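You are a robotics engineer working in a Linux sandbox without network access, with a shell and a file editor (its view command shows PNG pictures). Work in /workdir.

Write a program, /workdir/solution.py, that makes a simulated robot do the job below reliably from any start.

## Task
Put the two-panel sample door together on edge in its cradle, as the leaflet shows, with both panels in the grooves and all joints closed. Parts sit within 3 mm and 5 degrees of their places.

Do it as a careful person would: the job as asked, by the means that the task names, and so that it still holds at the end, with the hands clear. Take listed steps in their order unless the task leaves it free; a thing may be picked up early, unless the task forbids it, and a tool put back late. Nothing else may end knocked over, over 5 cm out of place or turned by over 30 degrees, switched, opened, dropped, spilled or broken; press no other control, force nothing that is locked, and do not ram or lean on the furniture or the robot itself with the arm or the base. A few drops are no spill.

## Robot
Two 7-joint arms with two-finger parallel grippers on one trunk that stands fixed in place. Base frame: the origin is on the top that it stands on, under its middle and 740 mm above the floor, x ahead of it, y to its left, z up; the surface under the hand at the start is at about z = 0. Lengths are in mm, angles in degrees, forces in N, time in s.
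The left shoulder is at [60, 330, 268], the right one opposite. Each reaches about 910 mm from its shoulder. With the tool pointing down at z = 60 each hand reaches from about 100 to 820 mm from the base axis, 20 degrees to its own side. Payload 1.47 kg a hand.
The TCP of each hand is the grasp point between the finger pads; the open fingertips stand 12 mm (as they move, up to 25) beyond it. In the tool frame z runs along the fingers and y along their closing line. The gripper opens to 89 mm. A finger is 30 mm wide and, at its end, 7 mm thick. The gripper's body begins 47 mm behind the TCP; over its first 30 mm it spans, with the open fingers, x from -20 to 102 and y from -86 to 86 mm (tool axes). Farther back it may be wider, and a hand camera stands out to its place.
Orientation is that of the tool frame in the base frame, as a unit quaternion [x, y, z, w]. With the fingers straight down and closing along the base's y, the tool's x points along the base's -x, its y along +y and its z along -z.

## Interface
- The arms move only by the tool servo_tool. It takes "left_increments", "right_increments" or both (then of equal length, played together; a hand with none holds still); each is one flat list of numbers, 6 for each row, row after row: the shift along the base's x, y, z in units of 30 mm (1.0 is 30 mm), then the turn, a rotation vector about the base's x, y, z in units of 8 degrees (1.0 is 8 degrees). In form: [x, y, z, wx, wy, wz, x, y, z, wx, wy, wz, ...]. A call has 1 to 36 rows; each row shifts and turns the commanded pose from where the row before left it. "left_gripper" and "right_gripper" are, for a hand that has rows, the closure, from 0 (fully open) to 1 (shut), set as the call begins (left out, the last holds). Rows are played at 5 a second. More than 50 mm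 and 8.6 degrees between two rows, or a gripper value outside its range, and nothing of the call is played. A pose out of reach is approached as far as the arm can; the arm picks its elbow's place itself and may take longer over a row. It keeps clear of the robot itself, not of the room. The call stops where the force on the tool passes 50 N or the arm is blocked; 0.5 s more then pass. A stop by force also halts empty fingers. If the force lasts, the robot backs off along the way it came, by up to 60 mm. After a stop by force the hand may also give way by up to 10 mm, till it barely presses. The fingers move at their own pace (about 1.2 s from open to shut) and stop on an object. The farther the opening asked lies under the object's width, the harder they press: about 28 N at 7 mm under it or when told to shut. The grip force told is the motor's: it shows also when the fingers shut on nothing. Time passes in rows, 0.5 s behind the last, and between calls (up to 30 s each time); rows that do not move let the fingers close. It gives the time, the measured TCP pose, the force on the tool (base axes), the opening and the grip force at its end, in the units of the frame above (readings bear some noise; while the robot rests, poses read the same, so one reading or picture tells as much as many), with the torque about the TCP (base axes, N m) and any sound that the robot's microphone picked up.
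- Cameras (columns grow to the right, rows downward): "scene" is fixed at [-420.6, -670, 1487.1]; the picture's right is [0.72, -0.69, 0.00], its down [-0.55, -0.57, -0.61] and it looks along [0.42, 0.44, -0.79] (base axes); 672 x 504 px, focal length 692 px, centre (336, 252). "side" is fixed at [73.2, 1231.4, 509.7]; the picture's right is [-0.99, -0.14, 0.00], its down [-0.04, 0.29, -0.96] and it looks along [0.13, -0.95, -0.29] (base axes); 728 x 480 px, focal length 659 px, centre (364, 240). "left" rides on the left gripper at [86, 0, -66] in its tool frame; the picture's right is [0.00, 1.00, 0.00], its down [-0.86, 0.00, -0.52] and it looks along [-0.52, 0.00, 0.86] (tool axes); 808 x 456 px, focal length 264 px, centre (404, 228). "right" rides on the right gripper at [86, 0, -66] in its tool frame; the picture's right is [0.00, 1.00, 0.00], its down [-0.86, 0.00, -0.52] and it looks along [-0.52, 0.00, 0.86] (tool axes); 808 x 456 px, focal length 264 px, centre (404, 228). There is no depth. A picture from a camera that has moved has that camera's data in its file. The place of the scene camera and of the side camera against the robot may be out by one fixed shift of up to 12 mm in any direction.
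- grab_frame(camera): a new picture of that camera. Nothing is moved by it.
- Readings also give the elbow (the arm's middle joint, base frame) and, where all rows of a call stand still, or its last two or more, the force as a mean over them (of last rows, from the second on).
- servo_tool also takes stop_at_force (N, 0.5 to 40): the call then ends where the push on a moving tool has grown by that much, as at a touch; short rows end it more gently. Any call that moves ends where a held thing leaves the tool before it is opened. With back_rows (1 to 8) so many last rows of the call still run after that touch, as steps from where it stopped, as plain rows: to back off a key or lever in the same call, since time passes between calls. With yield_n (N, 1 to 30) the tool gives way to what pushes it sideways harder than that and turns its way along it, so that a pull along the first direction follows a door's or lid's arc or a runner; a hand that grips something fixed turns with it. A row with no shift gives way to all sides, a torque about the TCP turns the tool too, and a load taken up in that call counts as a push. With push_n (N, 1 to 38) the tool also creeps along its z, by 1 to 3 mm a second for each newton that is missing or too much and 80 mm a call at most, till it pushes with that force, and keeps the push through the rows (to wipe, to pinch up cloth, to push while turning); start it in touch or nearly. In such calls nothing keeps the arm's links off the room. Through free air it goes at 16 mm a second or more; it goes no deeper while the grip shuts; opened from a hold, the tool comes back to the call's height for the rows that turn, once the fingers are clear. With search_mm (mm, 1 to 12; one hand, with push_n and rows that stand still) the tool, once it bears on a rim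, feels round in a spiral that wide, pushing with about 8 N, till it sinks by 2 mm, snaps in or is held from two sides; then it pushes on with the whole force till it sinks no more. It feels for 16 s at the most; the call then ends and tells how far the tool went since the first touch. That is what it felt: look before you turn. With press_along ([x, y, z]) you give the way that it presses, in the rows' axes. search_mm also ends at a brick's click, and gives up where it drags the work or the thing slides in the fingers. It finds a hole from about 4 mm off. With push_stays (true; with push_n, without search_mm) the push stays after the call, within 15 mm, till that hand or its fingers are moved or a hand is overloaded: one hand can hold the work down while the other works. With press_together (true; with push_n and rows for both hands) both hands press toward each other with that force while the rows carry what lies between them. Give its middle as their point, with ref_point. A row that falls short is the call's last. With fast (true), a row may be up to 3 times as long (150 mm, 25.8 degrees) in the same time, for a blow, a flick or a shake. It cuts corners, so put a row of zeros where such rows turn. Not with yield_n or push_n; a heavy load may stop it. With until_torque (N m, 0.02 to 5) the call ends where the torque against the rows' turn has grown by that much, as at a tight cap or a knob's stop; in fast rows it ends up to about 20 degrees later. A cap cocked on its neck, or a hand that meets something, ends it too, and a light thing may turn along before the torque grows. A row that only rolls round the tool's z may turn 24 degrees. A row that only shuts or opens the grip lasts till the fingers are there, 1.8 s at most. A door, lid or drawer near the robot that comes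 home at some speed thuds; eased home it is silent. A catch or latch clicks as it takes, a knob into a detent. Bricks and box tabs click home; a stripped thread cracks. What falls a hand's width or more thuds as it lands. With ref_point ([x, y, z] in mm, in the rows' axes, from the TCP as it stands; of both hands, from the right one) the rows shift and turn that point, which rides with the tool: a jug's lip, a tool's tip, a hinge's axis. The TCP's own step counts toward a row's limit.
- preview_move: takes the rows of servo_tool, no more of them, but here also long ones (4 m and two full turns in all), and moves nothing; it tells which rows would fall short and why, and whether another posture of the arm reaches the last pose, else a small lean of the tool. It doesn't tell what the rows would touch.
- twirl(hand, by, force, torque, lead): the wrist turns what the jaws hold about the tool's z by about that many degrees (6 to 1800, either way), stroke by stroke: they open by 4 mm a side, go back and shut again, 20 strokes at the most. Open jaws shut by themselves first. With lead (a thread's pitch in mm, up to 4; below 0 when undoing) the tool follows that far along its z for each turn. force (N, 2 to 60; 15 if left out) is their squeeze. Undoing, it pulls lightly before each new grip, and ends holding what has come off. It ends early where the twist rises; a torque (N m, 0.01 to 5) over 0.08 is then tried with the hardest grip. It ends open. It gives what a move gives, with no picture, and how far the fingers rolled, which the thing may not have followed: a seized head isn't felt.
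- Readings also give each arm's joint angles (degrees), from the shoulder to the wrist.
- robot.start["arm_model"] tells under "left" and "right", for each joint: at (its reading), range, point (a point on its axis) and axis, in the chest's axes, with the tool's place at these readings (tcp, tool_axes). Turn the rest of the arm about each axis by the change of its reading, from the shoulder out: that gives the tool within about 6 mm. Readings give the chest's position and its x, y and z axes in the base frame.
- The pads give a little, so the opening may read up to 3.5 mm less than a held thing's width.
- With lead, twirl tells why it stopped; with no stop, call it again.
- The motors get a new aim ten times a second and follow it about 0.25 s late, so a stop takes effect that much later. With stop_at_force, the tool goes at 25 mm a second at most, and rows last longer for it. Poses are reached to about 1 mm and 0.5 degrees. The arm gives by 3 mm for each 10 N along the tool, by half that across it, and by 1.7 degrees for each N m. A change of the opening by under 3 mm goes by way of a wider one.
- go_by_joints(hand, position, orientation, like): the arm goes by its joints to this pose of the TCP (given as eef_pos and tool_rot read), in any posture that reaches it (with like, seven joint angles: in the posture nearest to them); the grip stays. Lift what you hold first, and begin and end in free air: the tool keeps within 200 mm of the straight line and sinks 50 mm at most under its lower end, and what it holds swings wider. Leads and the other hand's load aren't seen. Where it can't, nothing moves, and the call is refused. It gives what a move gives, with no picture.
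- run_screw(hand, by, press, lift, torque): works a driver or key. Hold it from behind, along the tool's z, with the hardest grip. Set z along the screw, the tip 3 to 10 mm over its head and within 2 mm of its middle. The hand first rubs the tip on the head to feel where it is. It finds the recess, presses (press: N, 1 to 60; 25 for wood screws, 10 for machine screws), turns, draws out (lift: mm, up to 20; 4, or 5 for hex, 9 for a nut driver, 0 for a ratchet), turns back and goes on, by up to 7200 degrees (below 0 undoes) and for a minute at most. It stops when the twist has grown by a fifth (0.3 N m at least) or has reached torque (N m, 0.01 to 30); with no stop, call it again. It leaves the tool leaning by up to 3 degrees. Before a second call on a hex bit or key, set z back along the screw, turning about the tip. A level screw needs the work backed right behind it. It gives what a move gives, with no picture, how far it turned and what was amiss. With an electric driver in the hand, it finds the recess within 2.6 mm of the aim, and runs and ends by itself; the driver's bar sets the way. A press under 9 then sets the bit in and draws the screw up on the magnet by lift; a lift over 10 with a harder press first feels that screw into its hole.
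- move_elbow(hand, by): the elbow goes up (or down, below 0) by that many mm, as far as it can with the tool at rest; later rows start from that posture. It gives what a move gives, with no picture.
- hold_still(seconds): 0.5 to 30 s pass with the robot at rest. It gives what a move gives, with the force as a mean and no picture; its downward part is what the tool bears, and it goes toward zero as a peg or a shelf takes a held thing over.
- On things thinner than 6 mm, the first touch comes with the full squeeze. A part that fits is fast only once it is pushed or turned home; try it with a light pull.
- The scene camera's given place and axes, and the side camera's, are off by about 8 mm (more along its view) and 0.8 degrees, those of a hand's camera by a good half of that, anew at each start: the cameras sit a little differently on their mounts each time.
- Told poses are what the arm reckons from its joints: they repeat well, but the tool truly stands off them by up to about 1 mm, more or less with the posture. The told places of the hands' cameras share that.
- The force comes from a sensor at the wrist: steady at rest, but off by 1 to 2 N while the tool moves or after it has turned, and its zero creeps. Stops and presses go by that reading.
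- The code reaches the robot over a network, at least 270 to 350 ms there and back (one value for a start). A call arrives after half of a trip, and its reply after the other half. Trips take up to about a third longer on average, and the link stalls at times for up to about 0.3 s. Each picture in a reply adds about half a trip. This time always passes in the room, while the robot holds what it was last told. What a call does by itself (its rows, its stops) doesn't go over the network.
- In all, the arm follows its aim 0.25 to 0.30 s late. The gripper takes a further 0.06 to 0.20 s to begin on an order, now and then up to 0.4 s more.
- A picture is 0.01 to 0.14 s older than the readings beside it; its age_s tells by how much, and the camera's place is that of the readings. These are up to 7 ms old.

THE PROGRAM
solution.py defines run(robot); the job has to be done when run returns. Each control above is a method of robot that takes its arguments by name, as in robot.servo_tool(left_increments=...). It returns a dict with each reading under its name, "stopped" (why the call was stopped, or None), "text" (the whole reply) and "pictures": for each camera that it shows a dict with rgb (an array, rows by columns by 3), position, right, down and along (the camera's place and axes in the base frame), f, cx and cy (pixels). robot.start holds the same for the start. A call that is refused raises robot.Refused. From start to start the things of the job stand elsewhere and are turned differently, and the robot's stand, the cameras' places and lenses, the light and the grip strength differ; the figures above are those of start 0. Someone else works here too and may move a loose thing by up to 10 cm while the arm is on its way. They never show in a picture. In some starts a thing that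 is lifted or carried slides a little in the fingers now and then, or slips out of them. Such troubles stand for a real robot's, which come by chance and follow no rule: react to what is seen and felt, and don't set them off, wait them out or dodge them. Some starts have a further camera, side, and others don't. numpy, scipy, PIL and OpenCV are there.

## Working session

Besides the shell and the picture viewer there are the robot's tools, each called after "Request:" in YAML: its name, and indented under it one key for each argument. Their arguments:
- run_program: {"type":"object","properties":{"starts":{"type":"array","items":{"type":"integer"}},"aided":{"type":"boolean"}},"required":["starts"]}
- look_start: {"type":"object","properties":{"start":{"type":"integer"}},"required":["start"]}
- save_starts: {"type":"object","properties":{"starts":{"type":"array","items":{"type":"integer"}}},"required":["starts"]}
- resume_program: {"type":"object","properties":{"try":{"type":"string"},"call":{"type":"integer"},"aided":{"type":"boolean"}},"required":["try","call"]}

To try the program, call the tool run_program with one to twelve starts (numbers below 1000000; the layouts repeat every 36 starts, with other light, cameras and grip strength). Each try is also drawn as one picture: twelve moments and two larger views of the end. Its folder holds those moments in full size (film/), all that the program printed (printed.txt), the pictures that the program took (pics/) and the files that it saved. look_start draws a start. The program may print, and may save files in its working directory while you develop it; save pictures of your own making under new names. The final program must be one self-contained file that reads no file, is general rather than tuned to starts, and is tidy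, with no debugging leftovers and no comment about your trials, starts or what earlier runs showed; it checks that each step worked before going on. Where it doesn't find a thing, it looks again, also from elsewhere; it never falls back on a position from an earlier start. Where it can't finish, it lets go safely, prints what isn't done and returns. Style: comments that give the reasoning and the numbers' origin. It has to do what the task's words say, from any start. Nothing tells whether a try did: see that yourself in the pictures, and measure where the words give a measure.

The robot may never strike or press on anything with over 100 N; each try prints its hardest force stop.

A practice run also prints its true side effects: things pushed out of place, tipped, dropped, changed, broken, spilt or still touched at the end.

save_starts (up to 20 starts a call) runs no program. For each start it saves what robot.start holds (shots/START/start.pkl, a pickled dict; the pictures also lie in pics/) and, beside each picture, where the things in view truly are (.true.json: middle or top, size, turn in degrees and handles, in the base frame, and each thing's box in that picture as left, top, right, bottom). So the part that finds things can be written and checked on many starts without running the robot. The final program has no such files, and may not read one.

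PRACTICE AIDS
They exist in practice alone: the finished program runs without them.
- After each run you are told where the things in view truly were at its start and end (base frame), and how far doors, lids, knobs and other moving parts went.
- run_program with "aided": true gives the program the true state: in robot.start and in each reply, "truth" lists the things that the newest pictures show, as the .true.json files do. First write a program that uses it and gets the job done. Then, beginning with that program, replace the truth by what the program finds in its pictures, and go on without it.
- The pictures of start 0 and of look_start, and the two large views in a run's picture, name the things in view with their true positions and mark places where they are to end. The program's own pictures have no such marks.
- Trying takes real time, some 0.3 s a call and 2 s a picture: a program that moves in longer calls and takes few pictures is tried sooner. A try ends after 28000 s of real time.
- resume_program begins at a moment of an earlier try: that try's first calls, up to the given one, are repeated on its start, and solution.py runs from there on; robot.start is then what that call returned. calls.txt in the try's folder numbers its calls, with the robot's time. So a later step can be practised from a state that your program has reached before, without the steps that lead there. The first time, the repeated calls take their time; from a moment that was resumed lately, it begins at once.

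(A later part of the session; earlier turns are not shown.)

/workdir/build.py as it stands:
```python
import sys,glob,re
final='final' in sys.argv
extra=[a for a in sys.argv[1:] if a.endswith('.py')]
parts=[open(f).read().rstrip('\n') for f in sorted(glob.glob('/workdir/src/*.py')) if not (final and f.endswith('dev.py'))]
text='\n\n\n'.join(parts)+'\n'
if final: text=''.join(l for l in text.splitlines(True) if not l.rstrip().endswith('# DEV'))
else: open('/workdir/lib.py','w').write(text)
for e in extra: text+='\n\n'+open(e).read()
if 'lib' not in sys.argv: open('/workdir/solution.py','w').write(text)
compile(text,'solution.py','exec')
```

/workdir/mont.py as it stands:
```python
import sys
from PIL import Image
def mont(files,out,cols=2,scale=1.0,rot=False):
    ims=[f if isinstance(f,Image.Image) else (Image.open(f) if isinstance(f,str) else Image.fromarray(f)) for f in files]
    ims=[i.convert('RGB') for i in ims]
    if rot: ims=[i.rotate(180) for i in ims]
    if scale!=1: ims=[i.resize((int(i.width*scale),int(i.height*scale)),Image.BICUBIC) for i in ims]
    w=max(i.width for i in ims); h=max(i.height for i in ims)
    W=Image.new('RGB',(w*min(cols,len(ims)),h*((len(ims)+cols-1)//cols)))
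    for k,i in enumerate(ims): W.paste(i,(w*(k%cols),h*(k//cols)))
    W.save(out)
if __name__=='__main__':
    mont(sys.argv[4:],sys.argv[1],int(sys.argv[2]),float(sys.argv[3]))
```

```bash
cd /workdir && cat src/7_job.py src/9_dev.py; cat lg.sh ed.py
```

```text
# ----------------------------------------------------------------------------------------------
# The job.
# ----------------------------------------------------------------------------------------------

# A place in the door: the part's pose in the cradle's frame, and how far above that it first
# meets anything. They are listed in the leaflet's order.
Seat = namedtuple("Seat", "name shape pose travel")
STILE_TOP = CRADLE_FLOOR + 2 * HALF_WIDE
RAIL_HEIGHT, PANEL_HEIGHT = STILE_TOP + SHOULDER, STILE_TOP - GROOVE_DEPTH + HALF_PANEL[2]
TENON = TENON_TIP - SHOULDER
PANEL_TRAVEL = GROOVE_DEPTH + SHOULDER + TENON_TIP
SEATS = [
    Seat("bottom stile", STILE, pose((STILE_TOP - HALF_WIDE) * EZ), CHEEK_TOP - CRADLE_FLOOR),
    Seat("middle rail", TWIN_RAIL, pose(RAIL_HEIGHT * EZ), TENON),
    Seat("right end rail", END_RAIL, pose((0, -RAIL_PITCH, RAIL_HEIGHT)), TENON),
    Seat("left end rail", END_RAIL, pose((0, RAIL_PITCH, RAIL_HEIGHT), turn(EZ, 180)), TENON),
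    Seat("left panel", PANEL, pose((0, RAIL_PITCH / 2, PANEL_HEIGHT)), PANEL_TRAVEL),
    Seat("right panel", PANEL, pose((0, -RAIL_PITCH / 2, PANEL_HEIGHT)), PANEL_TRAVEL),
    Seat("top stile", STILE, pose((RAIL_HEIGHT + SHOULDER + HALF_WIDE) * EZ, turn(EY, 180)), TENON)]
HOVER, ARRIVAL = 12, 45     # heights above first contact for measuring, and for the arm's arrival
# Offsets for one try after another, along the pads and across them. The eased ends of tenons
# and panels find their slots from 2 off.
PECKS = [(0, 0), (0, 0), (2, 0), (-2, 0), (0, 1.5), (0, -1.5), (0, 0), (4, 0), (-4, 0), (0, 0)]


def misfit(part, goal):
    """How far a part is from a goal pose, or from a half turn of it that is as good."""
    return min((apart(part.pose, goal @ twin) for twin in part.shape.twins),
               key=lambda entry: entry[1])


class Job:
    def __init__(self, robot):
        self.bench = Bench(robot)
        self.plan = None        # the latest transfer

    def goal(self, seat):
        return self.bench.cradle.pose @ seat.pose

    def occupant(self, seat):
        """The part that sits in a seat, within the task's 3 mm and 5 degrees."""
        for part in self.bench.having(seat.shape):
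            distance, angle = misfit(part, self.goal(seat))
            if distance < 2.6 and angle < 4:
                return part
        return None

    def seated(self):
        return [part for part in map(self.occupant, SEATS) if part]

    def loose(self):
        seated = self.seated()
        return [part for part in self.bench.parts() if part not in seated]

    def uppermost(self, part):
        """The part itself, or the top one of those that lie on it."""
        for _ in SEATS:
            over = [other for other in self.loose() if other is not part
                    and lies_over(other, part) and not lies_over(part, other)]
            if not over:
                break
            part = over[0]
        return part

    def advance(self, seat):
        """Do the next thing toward filling a seat."""
        bench = self.bench
        bench.tell_rails_apart()
        candidates = [part for part in self.loose() if part.shape is seat.shape]
        if not candidates:
            raise Trouble(f"the {seat.name} is nowhere to be seen")
        # The groove of the right stile already points the right way.
        candidates.sort(key=lambda part: (self.uppermost(part) is not part)
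                        - 2 * (part.shape is STILE) * part.pose[2, 2] * seat.pose[2, 2])
        wanted = candidates[0]
        in_cradle = [part for part in self.loose() if part is not wanted and
                     (np.abs(carry(inverse(bench.cradle.pose), part.points())[:, :2])
                      < (HALF_THICK + 8, STILE_END + 8)).all(1).any()]
        part = self.uppermost((in_cradle + [wanted])[0])
        log("== advance", seat.name, NAMES[part.shape], part.place, "wanted" if part is wanted else "in the way", "t", bench.state["t"])  # DEV
        bench.inspect(part)
        if bench.unsure and not bench.setbacks:
            raise Trouble("something nearby has moved")
        plan = part is wanted and self.plan_seating(part, seat)
        if plan:
            self.pick(part, plan)
            self.insert(part, plan, seat)
        elif not self.lay_aside(part, seat if part is wanted else None):
            self.make_room(part)

    def plan_seating(self, part, seat):
        grasps = grasps_of(part.shape)
        usable = with_room(self.bench.room([part]), part.pose, grasps[grasps.firm])[0]
        return plan_transfer(self.bench, part, usable, self.goal(seat), seat.travel + ARRIVAL)

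    def resting_poses(self, part, seat):
        """Poses of a part on free stretches of the table, the handiest first."""
        bench, shape = self.bench, part.shape
        if shape is PANEL:      # once it lies flat, no grasp gets it again
            slots = [rack.pose @ slot for rack in bench.having(RACK) for slot in RACK_SLOTS]
            return [slot for slot in slots if not sunk(Body(PANEL, slot), bench.parts(), 1)]
        along = part.pose[:3, shape.high.argmax()]
        level = unit(along * (1, 1, 0) if abs(along[2]) < 0.9 else part.pose[:3, 0] * (1, 1, 0))
        axes = Rotation.align_vectors(level, along)[0].as_matrix() @ part.pose[:3, :3]
        roll = np.degrees(np.arctan2(np.cross(axes[:, 0], EZ) @ level, axes[2, 0])) % 90
        # On the nearest face, or as it leans now; it then settles when the fingers open.
        rests = [turn(level, by) @ axes for by in (roll, roll - 90) if abs(by) < 65]
        rests += [axes] if 10 < roll < 80 else []
        if shape is STILE and seat and len(rests) == 1 and axes[2, 2] * seat.pose[2, 2] < 0.5:
            rests = [turn(EX, 90)]      # stood on end, it can be taken again any way round
        rests = np.array([pose(-(shape.corners @ rest[2]).min() * EZ, rest) for rest in rests])
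        low, high = bench.extent
        spots = grid(np.arange(150, high[0], 40), np.arange(low[1], high[1], 40), [0])
        poses = pose(spots[:, None], turn(EZ, np.arange(0, 360, 45))).reshape(-1, 1, 4, 4) @ rests
        poses = poses.reshape(-1, 4, 4)
        balls = moved(poses, part_balls(shape))
        robot = np.concatenate([MAST_BALLS[:4]] + [hand.arm.column[:1] for hand in bench.hands])
        gaps = np.min([bench.room([part]).gap(balls, table=-FAR), ball_gap(balls, robot) - 60,
                       (balls[..., :2] - low).min((1, 2)) - 30,
                       (high - balls[..., :2]).min((1, 2)) - 30], 0)
        reach = np.min([np.abs(length(poses[:, :2, 3] - hand.arm.shoulder[:2]) - 400)
                        for hand in bench.hands], 0)
        costs = (reach / 150 + length(poses[:, :3, 3] - part.place) / 300 - gaps / 20
                 + bench.random.random(len(poses)))
        return poses[gaps > 25][np.argsort(costs[gaps > 25])]

    def plan_aside(self, part, seat):
        """A transfer to a free place, from which the part can go to its seat if one is given."""
        start, found = part.pose, []
        usable = with_room(self.bench.room([part]), part.pose, grasps_of(part.shape))[0]
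        for where in self.resting_poses(part, seat)[:40]:
            plan = plan_transfer(self.bench, part, usable, where, LIFT)
            if not plan:
                continue
            cost = plan.cost
            if seat and is_square(plan.grasp.pose):
                part.pose = plan.goal
                onward = self.plan_seating(part, seat)
                part.pose, cost = start, cost + (onward.cost if onward else 20)
            found.append((cost, plan))
            if min(found, key=first)[0] < 5 + len(found) / 2:       # good enough by now
                break
        return min(found, key=first)[1] if found else None

    def make_room(self, part):
        """Lay aside a neighbour of a part that no grasp gets where it lies."""
        balls = part_balls(part.shape, part.pose)
        gaps = [(ball_gap(balls, part_balls(other.shape, other.pose)), other)
                for other in self.loose() if other is not part and other.shape is not PANEL]
        for gap, other in sorted(gaps, key=first):
            if gap < 50 and self.uppermost(other) is other:
                self.bench.inspect(other)
                if self.lay_aside(other, None):
                    return
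        raise Trouble("a part lies where no grasp gets it")

    def lay_aside(self, part, seat):
        plan = self.plan_aside(part, seat)
        if plan:
            self.pick(part, plan)
            self.set_down(plan.hand, plan.goal, plan.place)
        return plan

    def confirm(self, hand, part):
        """Make sure by one picture that nobody has moved the part."""
        if self.bench.has_gone([hand.snap()], part):
            self.bench.forget(part)
            raise Trouble("a part is no longer where it was")

    def pick(self, part, plan):
        self.plan, hand, tool = plan, plan.hand, part.pose @ plan.grasp.pose
        log("  pick", hand.name, "cost", plan.cost, "tcp", plan.grasp.pose[:3, 3], "z", plan.grasp.pose[:3, 2], "width", plan.grasp.width, "to", plan.goal[:3, 3].round(), plan.pick.opening, plan.place.opening)  # DEV
        hand.other.park()
        hand.open_to(plan.pick.opening)
        hand.travel(plan.pick.joints)
        self.confirm(hand, part)
        if hand.slide(tool, 5, stop_at_force=8) and apart(hand.tool, tool)[0] > 3:
            raise Trouble("the fingers met something on their way down")
        self.confirm(hand, part)
        hand.width = plan.grasp.width * plan.grasp.firm     # in other grasps the part may roll
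        hand.open_to(hand.width - 12)
        if not hand.gripping() or hand.opening > plan.grasp.width + 2:
            raise Trouble("the fingers didn't close on the part")
        hand.held, hand.grip = part, squared(inverse(hand.tool) @ part.pose)
        for other in self.loose():
            if other is not part and lies_over(other, part):
                # One's tenon is caught in the other's groove: draw them apart first.
                away = unit((part.place - other.place) * (1, 1, 0))
                hand.slide(shifted(hand.aim, 14 * away + 0.5 * EZ), 4, stop_at_force=8)
        if hand.slide(raised(hand.aim, LIFT), 5, stop_at_force=15):
            raise Trouble("the part didn't come up freely")

    def look_at_door(self, hand, watched):
        """Pictures by a hand, and by the other if it watches, lined up on the cradle."""
        views = [hand.snap()] + ([hand.other.snap()] if watched else [])
        fit(views, {}, self.bench.bodies, anchors=[self.bench.cradle])
        return views

    def measure_held(self, hand, watched):
        """Find the held part in fresh pictures, which are returned."""
        part = hand.held
        part.pose = hand.tool @ hand.grip
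        views = self.look_at_door(hand, watched)
        hand.check_hold()
        # The pads leave it three ways to slide: along their faces, and about their normal.
        closing = np.abs(hand.grip[1, :3]) > 0.7
        spread = np.r_[np.where(closing, 0.5, 6), np.where(closing, 6, 0.2)]
        others = [body for body in self.bench.bodies if body is not part]
        seen = find_near(views, part.shape, hand.tool @ squared(hand.grip), others, spread,
                         pivot=inverse(hand.grip)[:3, 3])
        if seen is None:
            raise Trouble("the held part doesn't show where it should")
        shown = fit(views, {seen: spread}, others, 2)[seen] < 2.5       # the rest stays as it was
        change = difference(pose(), inverse(part.pose) @ seen.pose) * shown
        log("  held", len(views), "moved", difference(part.pose, seen.pose), "share", seen.share, "shown", shown * 1, *[v.tweak for v in views])  # DEV
        part.pose = part.pose @ nudge(change)
        hand.grip = inverse(hand.tool) @ part.pose
        return views

    def bring_watcher(self, hand, goal):
        """Send the other hand's camera to see the held part along the pads' normal, which is
        how a slide shows best. Returns whether it found a place."""
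        way = hand.arm.follow(hand.joints, goal @ inverse(hand.grip))
        postures = [hand.joints] + ([] if way is None else list(way[::-3]))
        shape = hand.held.shape
        corners = grid(*zip(shape.low, shape.high))
        points = np.r_[carry(hand.tool @ hand.grip, corners), carry(goal, corners) - 40 * EZ]
        target = points.mean(0)
        ways = [bearing(azimuth, up) for azimuth in range(0, 360, 15) for up in (15, 30, 45)]
        eyes = [(3 - 3 * abs(way @ hand.tool[:3, 1]) + distance / 150, target + distance * way)
                for way in ways for distance in (250, 320, 400, 500)]
        vantages = hand.other.vantages(points, eyes, hand.other.planner(postures))
        log("  watcher", [round(float(v[0]), 1) for v in vantages])  # DEV
        return any(hand.other.reach(joints) for _, joints in vantages[:5])

    def check_grooves(self, views, rail):
        """Weigh what new pictures show of a held rail's sides with what was seen before."""
        rail.grooves = rail.grooves + groove_signs(views, rail, self.bench.bodies)
        is_twin = self.bench.read_grooves()[0] is rail
        if is_twin != (rail.shape is TWIN_RAIL) or not (is_twin or rail.grooves.argmax() == 1):
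            raise Trouble("a rail's grooves aren't where they seemed to be")

    def insert(self, part, plan, seat):
        """Bring a held part over its seat, line it up by sight and lower it home by feel."""
        bench, hand = self.bench, plan.hand
        hand.travel(plan.place.joints)
        watched = self.bring_watcher(hand, plan.goal)
        above = (seat.travel + HOVER) * EZ
        hand.slide(shifted(plan.goal, above) @ inverse(hand.grip), 5, stop_at_force=6)
        closing = unit(hand.tool[:3, 1] * (1, 1, 0))
        for attempt, (sideways, inward) in enumerate(PECKS):
            views = self.measure_held(hand, watched)
            if attempt == 0 and part.shape in RAILS:
                self.check_grooves(views, part)
            aim = shifted(plan.goal, sideways * np.cross(closing, EZ) + inward * closing)
            distance, angle = apart(part.pose, shifted(aim, above))
            home = aim @ inverse(hand.grip)
            hand.slide(shifted(home, above), 4)
            if distance > 10 or angle > 2:      # so large a correction wants another look
                continue
            hand.slide(shifted(home, -4 * EZ), 2.5, stop_at_force=10)
            log("  inserted", attempt, difference(home, hand.tool))  # DEV
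            if hand.tool[2, 3] - home[2, 3] < 1.5:
                break
            hand.slide(shifted(home, above), 8)
        else:
            raise Trouble(f"the {seat.name} doesn't go in")
        self.release(hand, plan.place.opening, plan.goal)
        views = self.look_at_door(hand, watched)
        fit(views, {part: SNUG}, bench.bodies)
        log("  seated", difference(plan.goal, part.pose), np.round(support(views, part, bench.bodies)))  # DEV

    def release(self, hand, opening, where):
        hand.held.pose, hand.held = where, None
        hand.open_to(opening)
        hand.slide(raised(hand.aim, LIFT), 12)

    def set_down(self, hand, where, stroke):
        hand.travel(stroke.joints)
        home = where @ inverse(hand.grip)
        if not hand.slide(shifted(home, 25 * EZ), 5, stop_at_force=5):
            hand.slide(shifted(home, -16 * EZ), 2.5, stop_at_force=5)
        self.release(hand, stroke.opening, where)
        self.bench.unsure.append(where[:3, 3])

    def recover(self):
        """Get the hands empty and clear after a step has failed."""
        bench = self.bench
        for hand in bench.hands:
            try:
                if hand.held and hand.gripping():
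                    hand.slide(raised(hand.aim, 30), 5, stop_at_force=15)
                    hand.other.park()
                    self.set_down(hand, self.plan.origin, self.plan.pick)
            except Trouble as trouble:
                log("TROUBLE while putting back", trouble)  # DEV
                if hand.held and hand.gripping():       # lay it down right here, by feel
                    part, hand.held = hand.held, None
                    hand.slide(shifted(hand.aim, -hand.aim[2, 3] * EZ), 4, stop_at_force=4)
                    hand.held = part
            if hand.held:
                hand.held.pose = hand.tool @ hand.grip
                bench.forget(hand.held)
                hand.held = None
            if hand.reading("grip_force") > 5:
                hand.open_to(hand.opening + 12)
            if hand.planner().gap(hand.joints) < 25 or hand.tool[2, 3] < 130:
                bench.unsure.append(hand.tool[:3, 3])
                hand.slide(raised(hand.aim, LIFT), 5, stop_at_force=10)

    def run(self):
        bench = self.bench
        bench.survey()
        for _ in range(30):
            try:
                bench.search()
                seat = next((seat for seat in SEATS if not self.occupant(seat)), None)
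                if seat is None:
                    break
                self.advance(seat)
                bench.setbacks = 0
            except Trouble as trouble:
                log("TROUBLE", trouble)  # DEV
                bench.setbacks += 1
                self.recover()
                if bench.setbacks == 4:
                    break
        for hand in bench.hands:
            hand.park()
        print([seat.name for seat in SEATS if not self.occupant(seat)])


def run(robot):
    robot = Spy(robot)  # DEV
    try:
        Job(robot).run()
    except Trouble as trouble:
        print(trouble)
import pickle, time, os
np.set_printoptions(precision=2, suppress=True, linewidth=200)
_T0 = time.time()
_LOG = {"file": None}


def log(*a):
    text = " ".join("%.2f" % x if isinstance(x, (float, np.floating)) else str(x) for x in a)
    if os.environ.get("OFFLINE"):
        print(text)
        return
    with open("log.txt", "a") as f:
        f.write("[c%d p%d t%d u%d] %s\n" % (_LOG.get("call", 0), _LOG.get("pic", -1), _LOG.get("t", 0), time.process_time(), " ".join(text.split())))


def record(*a):
    if os.environ.get("OFFLINE"):
        return
    def slim(x):
        if isinstance(x, dict):
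            return {k: v for k, v in x.items() if k not in ("rgb", "pictures", "text")}
        return x
    with open("record.pkl", "ab") as f:
        pickle.dump([slim(x) for x in a], f)


VERBOSE = False
NAMES = {CRADLE: "cradle", BLOCK: "block", RACK: "rack", LEAFLET: "leaflet", STILE: "stile", PANEL: "panel", RAIL: "rail", END_RAIL: "endrail", TWIN_RAIL: "twin"}
GROOVE_LOG = []
_SEEN = {}


class Spy:
    def __init__(self, robot):
        self.robot, self.start, self.Refused, self.count = robot, robot.start, robot.Refused, 0
        record("start", robot.start, {h: {k: v for k, v in robot.start["pictures"][h].items() if k != "rgb"} for h in ("left", "right")})

    def __getattr__(self, name):
        def call(**arguments):
            reply = getattr(self.robot, name)(**arguments)
            self.count += 1
            _LOG["call"], _LOG["t"] = self.count, reply.get("t", _LOG.get("t", 0))
            if name == "grab_frame":
                _LOG["pic"] = _LOG.get("pic", -1) + 1
                record("truth", _LOG["pic"], reply.get("truth"))
            return reply
        return call


def watch(bench, control):
    extra = {k: v for k, v in bench.state.items() if "sound" in k or "hear" in k}
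    if extra or bench.state["stopped"]:
        log("    text", extra, bench.state["text"][:260].replace("\n", " "))
#!/bin/sh
# lg.sh run start [pattern to drop]
grep -v -E "\] (leg|slide|open_to|text|calibrated|surveyed|REFUSED${3:+|$3})" runs/$1_start$2/log.txt | sed -e 's/array//g; s/np.float64//g; s/ u[0-9]*\]/]/' | cut -c1-${W:-170}
def sub(f,a,b,n=1):
    f='/workdir/src/'+f if not f.startswith('/') else f
    s=open(f).read(); assert s.count(a)>=1,(f,a); open(f,'w').write(s.replace(a,b,n))
def span(f,a,b,new):
    """replace from the start of a up to the start of b (None: the end)"""
    f='/workdir/src/'+f
    s=open(f).read(); i=s.index(a); j=len(s) if b is None else s.index(b,i+1); open(f,'w').write(s[:i]+new+s[j:])
```

```bash
cd /workdir && python3 build.py && cat data.py t5.py && time python3 mock.py 0 17 26 4
```

```text
import os; os.environ['OFFLINE']='1'; os.environ.setdefault('OMP_NUM_THREADS','1'); os.environ.setdefault('OPENBLAS_NUM_THREADS','1')
import glob,json,pickle,time,sys
from PIL import Image
from lib import *
from mont import mont
cv2.setNumThreads(1)
def records(d):
    out=[]
    with open(d+'/record.pkl','rb') as f:
        while True:
            try: out.append(pickle.load(f))
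            except EOFError: return out
def survey_dir(s): return sorted(glob.glob(f'/workdir/runs/00[6-9]_start{s}'))[0]
def load(d):
    R=records(d); st=R[0][1]
    cams={h:Camera(R[0][2][h],pose(st[h+'_eef_pos'],Rotation.from_quat(st[h+'_tool_rot']).as_matrix())) for h in ('left','right')}
    files=[f for f in sorted(glob.glob(d+'/pics/*.png')) if '000_' not in f and ('left' in f or 'right' in f)]
    views=[]
    for r,f in zip([r for r in R if r[0]=='view'],files):
        p=dict(r[2]); p['rgb']=np.array(Image.open(f).convert('RGB'))
        v=View(cams[r[1]],p,r[3]); v.state=r[4]; v.file=f; v.hand=r[1]; views.append(v)
    return cams,views,R
def truth(s):
    th={}
    for f in sorted(glob.glob(f'/workdir/shots/{s%36}/pics/*.true.json')):
        for t in json.load(open(f))['things']: th[(t['name'],tuple(t['centre']))]=t
    return list(th.values())
def true_cradle(s):
    p=max([t['centre'] for t in truth(s) if 'primed' in t['name']])
    return np.array([round((p[0]-65)/25)*25,round((p[1]+320)/10)*10,0.])
def draw(v,bodies,z=1,lines=(),mask=False):
    im=cv2.resize(v.rgb,None,fx=z,fy=z,interpolation=cv2.INTER_CUBIC)
    if mask: im[cv2.resize(np.uint8(v.clear_to==FAR),None,fx=z,fy=z)==0,1]=160
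    for b in bodies:
        for u in v.project(b.points()[v.visible(b,bodies)]):
            cv2.circle(im,tuple(int(round(x)) for x in (u+.5)*z-.5),0 if z<2 else 1,(255,0,0),-1)
    for l in lines:
        u=((v.project(l)+.5)*z-.5).clip(-1e4,1e4).round().astype(int)
        cv2.line(im,tuple(u[0].tolist()),tuple(u[1].tolist()),(255,0,255),1)
    return im
import re
SH={v:k for k,v in NAMES.items()}
def reload(run,s):
    """views of a full run, with the cameras as surveyed, the bodies as then known, and the truth"""
    d=f'/workdir/runs/{run}_start{s}'; cams,views,R=load(d)
    line=[l for l in open(d+'/log.txt') if 'surveyed' in l][0]
    for h,m in zip(('left','right'),re.findall(r'array\(\[(.*?)\]\)',line)):
        cams[h].error=np.array(eval(m)); cams[h].table_warmth=np.median([np.percentile(v.warmth,15) for v in views[:12] if v.hand==h])
    T={r[1]:r[2] for r in R if r[0]=='truth'}
    for i,(v,r) in enumerate(zip(views,[r for r in R if r[0]=='view'])):
        v.bodies=[Body(SH[n],p) for n,p in r[5]]; v.truth=T.get(i)
    return cams,views
def crop(v,bodies,at,half=50,z=4):
    im=draw(v,bodies,z); u=((v.project(np.array(at,float))+.5)*z).astype(int); h=half*z
    return np.pad(im,((h,h),(h,h),(0,0)))[u[1]:u[1]+2*h,u[0]:u[0]+2*h]
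from data import *
import lib
from multiprocessing import Pool
SH={v:k for k,v in NAMES.items()}
class R:
    Refused=Exception
def setup(s):
    r=R(); r.start=pickle.load(open(f'shots/{s}/start.pkl','rb')); job=Job(r); b=job.bench
    cams,views,_=load(survey_dir(s)); F,E=pickle.load(open(f'meas/found{s}.pkl','rb')); T=truth(s)
    for h in cams: cams[h].error=E[h]; cams[h].table_warmth=np.median([np.percentile(v.warmth,15) for v in views if v.hand==h])
    b.bodies=[Body(SH[n],p) for n,p in F if n!='panel']; b.cradle=b.bodies[0]; b.cradle.pose=pose(b.cradle.place)
    b.bodies+=[Body(PANEL,pose(t['centre'])) for t in T if 'primed' in t['name']]
    for p in b.having(RAIL): p.shape=TWIN_RAIL if 'twin' in min(T,key=lambda t:length(t['centre']-p.place))['name'] else END_RAIL
    b.overview=views; b.fence_in()
    return job
def one(s):
    job=setup(s); b=job.bench; t0=time.time()
    o='%2d'%s
    for seat in SEATS:
        c=[p for p in job.loose() if p.shape is seat.shape]
        if not c: continue
        p=min(c,key=lambda p:-(p.shape is STILE)*p.pose[2,2]*seat.pose[2,2])
        u=job.uppermost(p); o+=' |'
        try:
            if u is not p:
                pl=job.plan_aside(u,None); u.pose=pl.goal; o+=' clear'
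            pl=job.plan_seating(p,seat)
            if not pl:
                pl=job.plan_aside(p,seat); p.pose=pl.goal; o+=' VIA%.1f%s'%(pl.cost,'' if is_square(pl.grasp.pose) else 'skew')
                if not is_square(pl.grasp.pose): p.pose=pose(p.place*(1,1,0)+9.5*EZ,Rotation.align_vectors(EZ*np.sign(p.pose[2,0]),p.pose[:3,0])[0].as_matrix()@p.pose[:3,:3])
                pl=job.plan_seating(p,seat)
            o+=' %s%.1f %d/%d@%d'%(pl.hand.name[0],pl.cost,np.degrees(np.arccos(-(p.pose@pl.grasp.pose)[2,2])),np.degrees(np.arccos(-(pl.goal@pl.grasp.pose)[2,2]))+.5,pl.grasp.pose[1 if p.shape in (STILE,PANEL) else 2,3])
        except Trouble as e: o+=' FAIL%s'%p.place.round()
        p.pose=job.goal(seat)
    return o+' %ds'%(time.time()-t0)
if __name__=='__main__':
  with Pool(2) as p:
    for r in p.imap(one,[int(a) for a in sys.argv[1:]] or range(36)): print(r,flush=True)
0: 7/7 t711 pics89 picks8 cpu93 nopath3 nowatch0   
17: 7/7 t621 pics80 picks7 cpu94 nopath3 nowatch0   
26: 7/7 t624 pics80 picks7 cpu89 nopath3 nowatch0   
4: 7/7 t678 pics80 picks7 cpu94 nopath5 nowatch0   
real	3m9.313s
user	5m33.687s
sys	0m27.869s
```

```bash
cd /workdir && python3 build.py && rm -rf keep/src_015 && cp -r src keep/src_015
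```

```text
(no output)
```

Request:
run_program:
  starts: [36,38,40,42,43,50,53,55,57,59]

```text
start 36: the program ran to its end; ended at 996 s after 519 calls; force stops 0; side effects: none; picture: runs/015_start36/film.png
truly, at the start (base frame, mm): grooved door stile middle [170.0, 212.0, 23.0], turned -82.0 degrees; grooved door stile middle [262.0, -175.0, 23.0], turned -89.0 degrees; door end rail middle [451.0, 292.0, 16.0], turned 80.0 degrees; twin-grooved door rail middle [533.0, 228.0, 10.0], turned 172.0 degrees; door end rail middle [373.0, 219.0, 86.0], turned 73.0 degrees; small primed panel middle [320.0, -250.0, 78.0], turned -90.0 degrees; small primed panel middle [390.0, -250.0, 78.0], turned -90.0 degrees; leaflet middle [579.0, -181.0, 133.0], turned -99.0 degrees; drilled jig plate middle [324.0, -675.0, 16.0], turned -90.0 degrees
truly, at the end (base frame, mm): grooved door stile middle [325.0, 70.0, 35.0], turned 90.0 degrees; grooved door stile middle [325.0, 70.0, 210.0], turned -90.0 degrees; door end rail middle [325.0, -77.0, 122.0], turned 89.0 degrees; twin-grooved door rail middle [325.0, 70.0, 122.0], turned -90.0 degrees; door end rail middle [326.0, 218.0, 122.0], turned -90.0 degrees; small primed panel middle [325.0, 144.0, 121.0], turned 90.0 degrees; small primed panel middle [325.0, -3.0, 121.0], turned -90.0 degrees; thick washer middle [240.0, -695.0, 24.0], turned -90.0 degrees; thick washer middle [240.0, -745.0, 24.0], turned -90.0 degrees
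[]

start 38: the program ran to its end; ended at 1353 s after 676 calls; force stops 0; side effects: none; picture: runs/015_start38/film.png
truly, at the start (base frame, mm): grooved door stile middle [170.0, 239.0, 23.0], turned 99.0 degrees; grooved door stile middle [210.0, -167.0, 23.0], turned -101.0 degrees; door end rail middle [485.0, 39.0, 21.0], turned 115.0 degrees; twin-grooved door rail middle [521.0, 119.0, 10.0], turned -45.0 degrees; door end rail middle [240.0, 178.0, 23.0], turned -16.0 degrees; small primed panel middle [328.0, -300.0, 78.0], turned -90.0 degrees; small primed panel middle [384.0, -300.0, 78.0], turned -90.0 degrees; leaflet middle [574.0, -203.0, 133.0], turned -94.0 degrees
truly, at the end (base frame, mm): grooved door stile middle [325.0, 20.0, 35.0], turned -90.0 degrees; grooved door stile middle [210.0, -167.0, 23.0], turned -101.0 degrees; door end rail middle [326.0, -131.0, 123.0], turned 90.0 degrees; twin-grooved door rail middle [325.0, 168.0, 122.0], turned 90.0 degrees; door end rail middle [326.0, -43.0, 114.0], turned -90.0 degrees; small primed panel middle [328.0, -300.0, 78.0], turned -90.0 degrees; small primed panel middle [382.0, -244.0, 78.0], turned -90.0 degrees; thick washer middle [240.0, -745.0, 24.0], turned -90.0 degrees
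['middle rail', 'left panel', 'right panel', 'top stile']

start 40: the program ran to its end; ended at 1079 s after 508 calls; force stops 0; side effects: none; picture: runs/015_start40/film.png
truly, at the start (base frame, mm): grooved door stile middle [252.0, 142.0, 23.0], turned -94.0 degrees; grooved door stile middle [230.0, -316.0, 23.0], turned -94.0 degrees; door end rail middle [101.0, -129.0, 10.0], turned 166.0 degrees; twin-grooved door rail middle [554.0, 29.0, 10.0], turned 126.0 degrees; door end rail middle [432.0, -105.0, 12.0], turned 67.0 degrees; small primed panel middle [321.0, -400.0, 78.0], turned -90.0 degrees; small primed panel middle [390.0, -400.0, 78.0], turned -90.0 degrees; leaflet middle [619.0, -372.0, 133.0], turned -91.0 degrees
truly, at the end (base frame, mm): grooved door stile middle [325.0, -79.0, 35.0], turned -90.0 degrees; grooved door stile middle [326.0, -80.0, 210.0], turned -90.0 degrees; door end rail middle [326.0, -227.0, 122.0], turned 90.0 degrees; twin-grooved door rail middle [325.0, -79.0, 122.0], turned 90.0 degrees; door end rail middle [325.0, 68.0, 122.0], turned -90.0 degrees; small primed panel middle [325.0, -6.0, 121.0], turned -90.0 degrees; small primed panel middle [325.0, -154.0, 121.0], turned -90.0 degrees
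[]

start 42: the program ran to its end; ended at 905 s after 423 calls; force stops 0; side effects: none; picture: runs/015_start42/film.png
truly, at the start (base frame, mm): grooved door stile middle [171.0, 63.0, 23.0], turned -118.0 degrees; grooved door stile middle [191.0, -294.0, 23.0], turned -103.0 degrees; door end rail middle [348.0, 122.0, 33.0], turned -151.0 degrees; twin-grooved door rail middle [483.0, -95.0, 10.0], turned 52.0 degrees; door end rail middle [553.0, 202.0, 10.0], turned -10.0 degrees; small primed panel middle [321.0, -450.0, 78.0], turned -90.0 degrees; small primed panel middle [390.0, -450.0, 78.0], turned -90.0 degrees; leaflet middle [525.0, -450.0, 133.0], turned -90.0 degrees
truly, at the end (base frame, mm): grooved door stile middle [325.0, -131.0, 35.0], turned -90.0 degrees; grooved door stile middle [326.0, -130.0, 210.0], turned -90.0 degrees; door end rail middle [325.0, -278.0, 122.0], turned 90.0 degrees; twin-grooved door rail middle [325.0, -130.0, 122.0], turned 90.0 degrees; door end rail middle [326.0, 17.0, 122.0], turned -90.0 degrees; small primed panel middle [325.0, -203.0, 121.0], turned 90.0 degrees; small primed panel middle [325.0, -57.0, 121.0], turned 90.0 degrees
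[]

start 43: the program ran to its end; ended at 1072 s after 535 calls; force stops 0; side effects: none; picture: runs/015_start43/film.png
truly, at the start (base frame, mm): grooved door stile middle [259.0, 240.0, 23.0], turned -89.0 degrees; grooved door stile middle [181.0, -131.0, 23.0], turned -68.0 degrees; door end rail middle [264.0, 184.0, 55.0], turned -91.0 degrees; twin-grooved door rail middle [509.0, 224.0, 10.0], turned -99.0 degrees; door end rail middle [415.0, 48.0, 10.0], turned -163.0 degrees; small primed panel middle [321.0, -250.0, 78.0], turned -90.0 degrees; small primed panel middle [390.0, -250.0, 78.0], turned -90.0 degrees; leaflet middle [576.0, -115.0, 133.0], turned -90.0 degrees
truly, at the end (base frame, mm): grooved door stile middle [325.0, 69.0, 35.0], turned -90.0 degrees; grooved door stile middle [326.0, 69.0, 210.0], turned -90.0 degrees; door end rail middle [326.0, 217.0, 122.0], turned -90.0 degrees; twin-grooved door rail middle [326.0, 69.0, 122.0], turned -90.0 degrees; door end rail middle [325.0, -78.0, 122.0], turned 90.0 degrees; small primed panel middle [325.0, 144.0, 121.0], turned 90.0 degrees; small primed panel middle [325.0, -5.0, 121.0], turned -90.0 degrees; thick washer middle [240.0, -695.0, 24.0], turned -90.0 degrees; thick washer middle [240.0, -745.0, 24.0], turned -90.0 degrees
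[]

start 50: the program ran to its end; ended at 1082 s after 502 calls; force stops 0; side effects: none; picture: runs/015_start50/film.png
truly, at the start (base frame, mm): grooved door stile middle [194.0, 59.0, 23.0], turned 99.0 degrees; grooved door stile middle [182.0, -341.0, 23.0], turned -77.0 degrees; door end rail middle [335.0, 282.0, 10.0], turned 86.0 degrees; twin-grooved door rail middle [552.0, 93.0, 10.0], turned 169.0 degrees; door end rail middle [266.0, 11.0, 16.0], turned -5.0 degrees; small primed panel middle [321.0, -450.0, 78.0], turned -90.0 degrees; small primed panel middle [390.0, -450.0, 78.0], turned -90.0 degrees; leaflet middle [574.0, -477.0, 133.0], turned -84.0 degrees
truly, at the end (base frame, mm): grooved door stile middle [325.0, -129.0, 35.0], turned 90.0 degrees; grooved door stile middle [325.0, -130.0, 210.0], turned 90.0 degrees; door end rail middle [325.0, -277.0, 122.0], turned 90.0 degrees; twin-grooved door rail middle [325.0, -130.0, 122.0], turned 90.0 degrees; door end rail middle [325.0, 18.0, 122.0], turned -90.0 degrees; small primed panel middle [325.0, -204.0, 121.0], turned 90.0 degrees; small primed panel middle [325.0, -56.0, 121.0], turned -90.0 degrees
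[]

start 53: the program ran to its end; ended at 1404 s after 643 calls; force stops 0; side effects: none; picture: runs/015_start53/film.png
truly, at the start (base frame, mm): grooved door stile middle [121.0, 36.0, 23.0], turned -94.0 degrees; grooved door stile middle [197.0, -205.0, 23.0], turned -88.0 degrees; door end rail middle [361.0, -18.0, 10.0], turned -2.0 degrees; twin-grooved door rail middle [532.0, 219.0, 23.0], turned -114.0 degrees; door end rail middle [509.0, 284.0, 10.0], turned 91.0 degrees; small primed panel middle [271.0, -350.0, 78.0], turned -90.0 degrees; small primed panel middle [340.0, -350.0, 78.0], turned -90.0 degrees; leaflet middle [503.0, -353.0, 133.0], turned -102.0 degrees
truly, at the end (base frame, mm): grooved door stile middle [275.0, -30.0, 35.0], turned 90.0 degrees; grooved door stile middle [198.0, -206.0, 23.0], turned -89.0 degrees; door end rail middle [275.0, -178.0, 122.0], turned 90.0 degrees; twin-grooved door rail middle [275.0, -30.0, 122.0], turned 90.0 degrees; door end rail middle [275.0, 117.0, 122.0], turned -89.0 degrees; small primed panel middle [275.0, -104.0, 121.0], turned -90.0 degrees; small primed panel middle [275.0, 43.0, 121.0], turned -90.0 degrees
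['top stile']

start 55: the program ran to its end; ended at 867 s after 401 calls; force stops 0; side effects: none; picture: runs/015_start55/film.png
truly, at the start (base frame, mm): grooved door stile middle [203.0, 325.0, 23.0], turned -109.0 degrees; grooved door stile middle [219.0, -80.0, 23.0], turned -90.0 degrees; door end rail middle [429.0, 224.0, 10.0], turned -12.0 degrees; twin-grooved door rail middle [537.0, 238.0, 10.0], turned -113.0 degrees; door end rail middle [417.0, 43.0, 10.0], turned -30.0 degrees; small primed panel middle [320.0, -250.0, 78.0], turned -90.0 degrees; small primed panel middle [390.0, -250.0, 78.0], turned -90.0 degrees; leaflet middle [606.0, -200.0, 133.0], turned -91.0 degrees
truly, at the end (base frame, mm): grooved door stile middle [325.0, 71.0, 35.0], turned 90.0 degrees; grooved door stile middle [219.0, -80.0, 23.0], turned -90.0 degrees; door end rail middle [326.0, 219.0, 122.0], turned -90.0 degrees; twin-grooved door rail middle [325.0, 8.0, 114.0], turned 90.0 degrees; door end rail middle [325.0, -81.0, 123.0], turned 90.0 degrees; small primed panel middle [320.0, -250.0, 78.0], turned -90.0 degrees; small primed panel middle [391.0, -290.0, 78.0], turned -90.0 degrees; thick washer middle [240.0, -695.0, 24.0], turned -90.0 degrees; thick washer middle [240.0, -745.0, 24.0], turned -90.0 degrees
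['middle rail', 'left panel', 'right panel', 'top stile']

start 57: the program ran to its end; ended at 934 s after 424 calls; force stops 0; side effects: none; picture: runs/015_start57/film.png
truly, at the start (base frame, mm): grooved door stile middle [154.0, 583.0, 23.0], turned -76.0 degrees; grooved door stile middle [195.0, 164.0, 23.0], turned -110.0 degrees; door end rail middle [325.0, 421.0, 51.0], turned -90.0 degrees; twin-grooved door rail middle [482.0, 400.0, 10.0], turned -15.0 degrees; door end rail middle [386.0, 562.0, 36.0], turned 165.0 degrees; small primed panel middle [320.0, -50.0, 78.0], turned -90.0 degrees; small primed panel middle [390.0, -50.0, 78.0], turned -90.0 degrees; leaflet middle [560.0, -17.0, 133.0], turned -100.0 degrees
truly, at the end (base frame, mm): grooved door stile middle [325.0, 269.0, 35.0], turned 90.0 degrees; grooved door stile middle [325.0, 270.0, 210.0], turned -90.0 degrees; door end rail middle [325.0, 122.0, 122.0], turned 90.0 degrees; twin-grooved door rail middle [325.0, 269.0, 122.0], turned 90.0 degrees; door end rail middle [325.0, 417.0, 122.0], turned -91.0 degrees; small primed panel middle [325.0, 342.0, 121.0], turned -90.0 degrees; small primed panel middle [325.0, 195.0, 121.0], turned -90.0 degrees; thick washer middle [240.0, -545.0, 24.0], turned -90.0 degrees; thick washer middle [240.0, -495.0, 24.0], turned -90.0 degrees
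[]

start 59: the program ran to its end; ended at 885 s after 406 calls; force stops 0; side effects: none; picture: runs/015_start59/film.png
truly, at the start (base frame, mm): grooved door stile middle [104.0, 4.0, 23.0], turned -99.0 degrees; grooved door stile middle [186.0, -146.0, 23.0], turned -91.0 degrees; door end rail middle [408.0, 23.0, 10.0], turned -16.0 degrees; twin-grooved door rail middle [604.0, 223.0, 10.0], turned -93.0 degrees; door end rail middle [498.0, 175.0, 10.0], turned 83.0 degrees; small primed panel middle [321.0, -350.0, 78.0], turned -90.0 degrees; small primed panel middle [390.0, -350.0, 78.0], turned -90.0 degrees; leaflet middle [601.0, -233.0, 133.0], turned -92.0 degrees
truly, at the end (base frame, mm): grooved door stile middle [325.0, -29.0, 35.0], turned 90.0 degrees; grooved door stile middle [325.0, -30.0, 210.0], turned 90.0 degrees; door end rail middle [325.0, 118.0, 122.0], turned -90.0 degrees; twin-grooved door rail middle [325.0, -29.0, 122.0], turned -90.0 degrees; door end rail middle [325.0, -177.0, 122.0], turned 90.0 degrees; small primed panel middle [325.0, -103.0, 121.0], turned -90.0 degrees; small primed panel middle [324.0, 44.0, 121.0], turned -90.0 degrees
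[]
```

```bash
cd /workdir; ./lg.sh 015 55 "watcher|recheck" 
```

```text
[c70 p19 t166] doubt panel [ 389.37 -250.12 78.66] 1 45 100 [ 0.35 0.09 -0.07 0.01 -0.06 0.01]
[c92 p23 t210] grooves (([418., 43., 10.]), ([-0.8, 0.7])) (([428., 223., 9.]), ([-0.88, 0.85])) (([537., 238., 10.]), ([0.88, 0.91]))
[c92 p23 t210] == advance bottom stile stile [202.96 324.37 22.29] wanted t 210.10
[c99 p25 t225] pick left cost 3.42 tcp [ 0. 1.62 15.55] z [ 0. -0.71 -0.71] width 19.00 to [325. 70. 35.] 43.00 43.00
[c125 p29 t285] held 2 moved [-0.05 -0.37 -1.34 0.08 0.84 0. ] share 0.87 shown [1 1 1 1 1 1] [ 0.31 -0.28 0.02 0.03 0.03 0.01] [-0.29 0.27 0.43 -0.05 -0.05 -0.04]
[c127 p29 t292] inserted 0 [-0.04 -0.33 0.03 0.05 0.1 -0.12]
[c133 p31 t299] seated [ 0.3 -0.03 -0. 0.02 -0.08 -0. ] [657. 753.]
[c133 p31 t299] grooves (([418., 43., 10.]), ([-0.8, 0.7])) (([428., 223., 9.]), ([-0.88, 0.85])) (([537., 238., 10.]), ([0.88, 0.91]))
[c133 p31 t299] == advance middle rail twin [537.09 237.58 10.45] wanted t 299.70
[c143 p33 t321] pick left cost 3.35 tcp [19.36 0. 0.67] z [-0.87 0. -0.5 ] width 45.00 to [325. 70. 122.] 69.00 69.00
[c163 p37 t367] held 2 moved [-0.17 -0.08 -0.73 -0.08 -0.15 0.4 ] share 0.69 shown [1 1 1 1 1 1] [ 0.31 0.35 -0.26 -0.04 0.07 0.02] [ 0.5 -0. 0.29 0.02 0.1 0.01]
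[c165 p37 t373] inserted 0 [ 0.53 0.12 -0.49 -0.04 -0.08 0.25]
[c171 p39 t380] seated [ 0.38 -0.21 -0.1 0.01 -0.23 -0.21] [349. 518.]
[c171 p39 t380] grooves (([418., 43., 10.]), ([-0.8, 0.7])) (([428., 223., 9.]), ([-0.88, 0.85])) (([325., 69., 122.]), ([1.75, 0.91]))
[c171 p39 t380] == advance right end rail endrail [417.56 42.75 10.26] wanted t 380.70
[c185 p41 t405] pick left cost 3.42 tcp [-18.46 0. -5.53] z [0.71 0. 0.71] width 45.00 to [325. -78. 122.] 69.00 69.00
[c202 p44 t444] doubt panel [ 319.51 -250.68 78.04] 1 37 77 [-0.18 0.17 -0.99 -0.21 -0.12 0.01]
[c204 p45 t446] held 2 moved [-0.01 -0.25 -0.62 0.11 0.01 -0.27] share 0.70 shown [1 1 1 1 1 1] [-0.47 -0.21 0.02 0.01 -0.03 -0.02] [ 0.39 0.37 0.71 -0.06 0.05 0.01]
[c206 p45 t452] inserted 0 [ 0.51 -0.58 -0.81 0.36 -0.03 -0.24]
[c210 p46 t457] doubt panel [ 319.51 -250.68 78.04] 1 43 100 [ 0. 0.33 -1.25 -0.14 -0.15 0.03]
[c212 p47 t459] seated [ 0.43 -0.27 -0.11 -0.07 0.04 -0.04] [152. 234.]
[c212 p47 t459] grooves (([325., -78., 122.]), ([-1.49, 0.7 ])) (([428., 223., 9.]), ([-0.88, 0.85])) (([325., 69., 122.]), ([1.75, 0.91]))
[c212 p47 t459] == advance left end rail endrail [428.2 223.46 9.36] wanted t 459.60
[c224 p49 t481] pick left cost 3.57 tcp [-19.36 0. 0.67] z [ 0.87 0. -0.5 ] width 45.00 to [325. 217. 122.] 69.00 69.00
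[c247 p53 t528] held 2 moved [ 0.19 -0.27 0.24 0.08 -0.08 0.69] share 0.70 shown [1 1 1 1 1 1] [ 0.23 -0.05 0.01 0. 0.01 0.01] [ 1.01 -0.1 0.44 -0.06 0.15 0.06]
[c249 p53 t534] inserted 0 [ 0.8 -0.16 -0.03 0.33 0.1 -0.24]
[c255 p55 t542] seated [ 0.51 -0.51 -0.04 -0.1 0.08 0.06] [267. 385.]
[c255 p55 t542] grooves (([325., -78., 122.]), ([-1.49, 0.7 ])) (([326., 217., 122.]), ([-0.88, 1.67])) (([325., 69., 122.]), ([1.75, 0.91]))
[c255 p55 t542] == advance left panel panel [ 319.51 -250.68 78.04] wanted t 542.00
[c269 p57 t568] FORGET panel [ 319.51 -250.68 78.04]
[c269 p57 t568] TROUBLE a part is no longer where it was
[c284 p62 t600] searched [([ 319.51, -250.68])] ('panel', ([ 389.4, -250.1, 78.7])) ('stile', ([325.3, 69.6, 34.5])) ('stile', ([218.6, -80.9, 22.3])) ('endrail', ([325.4
[c284 p62 t600] grooves (([325., -78., 122.]), ([-1.49, 0.7 ])) (([326., 217., 122.]), ([-0.88, 1.67])) (([325., 69., 122.]), ([1.75, 0.91]))
[c284 p62 t600] == advance left panel panel [ 389.37 -250.12 78.66] wanted t 600.90
[c291 p64 t619] pick right cost 1.26 tcp [ 0. 9.86 49.09] z [ 0. -0. -1.] width 6.00 to [325. 143. 121.] 30.00 30.00
[c308 p68 t656] held 2 moved [-0.87 3.41 -0.31 0.41 -0.11 0.26] share 0.68 shown [1 1 1 1 1 1] [-0.24 0.14 0.24 -0.03 -0.04 -0.03] [-0.28 0.26 -0.39 -0.08 -0.08 0.03]
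[c311 p68 t674] inserted 0 [ 0.57 0.16 6.38 -0.26 0.14 0.27]
[c316 p70 t682] doubt twin [325.4 69.43 121.9 ] 1 68 363 [ 0.31 -0.52 0.11 -0.04 0.03 0. ]
[c316 p70 t682] TROUBLE the held part doesn't show where it should
[c326 p71 t705] doubt panel [ 389.16 -250.03 78.11] 1 50 152 [ 2.26 -0.05 -1.06 -0. 0.22 0.02]
[c326 p71 t705] doubt twin [325.4 69.43 121.9 ] 1 63 295 [ 0.21 4.58 -0.41 -0.2 -0.08 -0. ]
[c329 p72 t710] doubt panel [ 389.16 -250.03 78.11] 1 67 152 [ 2.22 -0.08 -0.41 0.01 0.19 -0.01]
[c329 p72 t710] doubt twin [325.4 69.43 121.9 ] 1 87 326 [ 0.07 0.35 0.19 -0.05 -0.12 -0.02]
[c333 p73 t718] doubt panel [ 389.16 -250.03 78.11] 1 45 99 [-0.13 -0.02 -0.11 0. -0.01 -0. ]
[c333 p73 t718] doubt twin [325.4 69.43 121.9 ] 1 33 308 [-0.3 -0.84 0.05 0.04 -0.02 0.01]
[c336 p74 t724] doubt panel [ 389.16 -250.03 78.11] 1 43 139 [-0.24 0.07 -0.23 -0. -0.02 -0.01]
[c336 p74 t724] doubt endrail [325.42 -78.14 121.89] 1 84 179 [ 0.63 0.17 0.23 0.01 -0.08 -0.04]
[c336 p74 t724] doubt twin [325.4 69.43 121.9 ] 1 45 321 [-0.59 0.5 -0. 0.02 0.02 -0.01]
[c339 p75 t731] doubt panel [ 389.16 -250.03 78.11] 1 63 152 [ 2.19 -0.06 -0.41 0.01 0.25 0.01]
[c339 p75 t731] doubt twin [325.4 69.43 121.9 ] 1 49 325 [-0.08 0.75 0.15 -0.03 0.04 0. ]
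[c339 p75 t731] doubt panel [ 389.16 -250.03 78.11] 5 261 695 [ 2.79 -0.38 0.01 -0.09 0.15 -0.05]
[c339 p75 t731] doubt twin [325.4 69.43 121.9 ] 5 226 1542 [-0.09 1.02 -0.1 0.06 -0.12 -0.04]
[c339 p75 t731] FORGET twin [325.4 69.43 121.9 ]
[c339 p75 t731] searched [([325.4 , 69.43])] ('panel', ([ 389.2, -250. , 78.1])) ('stile', ([325.3, 69.6, 34.5])) ('stile', ([218.6, -80.9, 22.3])) ('endrail', ([325.4, -
[c342 p76 t738] doubt panel [ 389.16 -250.03 78.11] 1 48 151 [ 1.54 0.13 -1.07 -0.01 0.17 -0.01]
[c345 p77 t743] doubt panel [ 389.16 -250.03 78.11] 1 44 151 [-1.06 -0.08 0.6 0.03 -0.12 0.05]
[c348 p78 t749] doubt panel [ 389.16 -250.03 78.11] 1 39 154 [ 0.33 -0.23 0.27 -0.01 0.08 -0. ]
[c351 p79 t755] doubt panel [ 389.16 -250.03 78.11] 1 45 118 [-0.43 0.07 -0.32 0.13 -0.04 -0.15]
[c354 p80 t760] doubt panel [ 389.16 -250.03 78.11] 1 30 155 [ 1.98 0.07 0.61 -0.03 0.21 0.05]
[c354 p80 t760] doubt panel [ 389.16 -250.03 78.11] 5 191 733 [ 2.35 0.16 0.38 -0.01 0.24 0.02]
[c354 p80 t760] FORGET panel [ 389.16 -250.03 78.11]
[c354 p80 t760] searched [([ 389.16, -250.03])] ('stile', ([325.3, 69.6, 34.5])) ('stile', ([218.6, -80.9, 22.3])) ('endrail', ([325.4, -78.1, 121.9])) ('endrail', ([325.
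[c361 p82 t780] doubt endrail [325.42 -78.14 121.89] 1 146 294 [-0.24 -0.36 0.71 0.08 0.04 0.05]
[c365 p83 t788] doubt endrail [325.42 -78.14 121.89] 1 135 284 [ 0.24 -0.44 1.08 0.25 0. 0.08]
[c368 p84 t796] doubt endrail [325.42 -78.14 121.89] 1 116 276 [ 0.08 0.32 0.98 -0.15 0.15 -0.03]
[c368 p84 t796] FORGET rail [325.24 10.67 111.05]
[c368 p84 t796] TROUBLE a part is no longer where it was
[c371 p85 t803] doubt endrail [325.42 -78.14 121.89] 1 64 129 [-0.39 -0.75 -0.01 -0.03 0.12 0.01]
[c377 p87 t813] doubt endrail [325.42 -78.14 121.89] 1 76 165 [ 0.04 0.09 -0.11 0.04 -0.08 0.01]
[c383 p89 t824] searched [([325.24, 10.67])] ('stile', ([325.3, 69.6, 34.5])) ('stile', ([218.6, -80.9, 22.3])) ('endrail', ([325.4, -78.1, 121.9])) ('endrail', ([325.6, 
[c386 p90 t834] doubt endrail [325.42 -78.14 121.89] 1 140 295 [ 0.09 -0.56 0.9 0.16 0.01 0.03]
[c390 p91 t843] doubt endrail [325.42 -78.14 121.89] 1 140 294 [-0.27 -0.37 0.75 0.14 0.01 0.08]
[c394 p92 t851] doubt endrail [325.42 -78.14 121.89] 1 132 284 [ 0.23 -0.27 0.82 0.13 -0.01 0.06]
[c397 p93 t859] doubt endrail [325.42 -78.14 121.89] 1 137 283 [ 0.16 -0.31 0.76 0.17 -0.05 0.05]
[c397 p93 t859] FORGET rail [325.49 10.7 111.01]
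[c397 p93 t859] TROUBLE a part is no longer where it was
```

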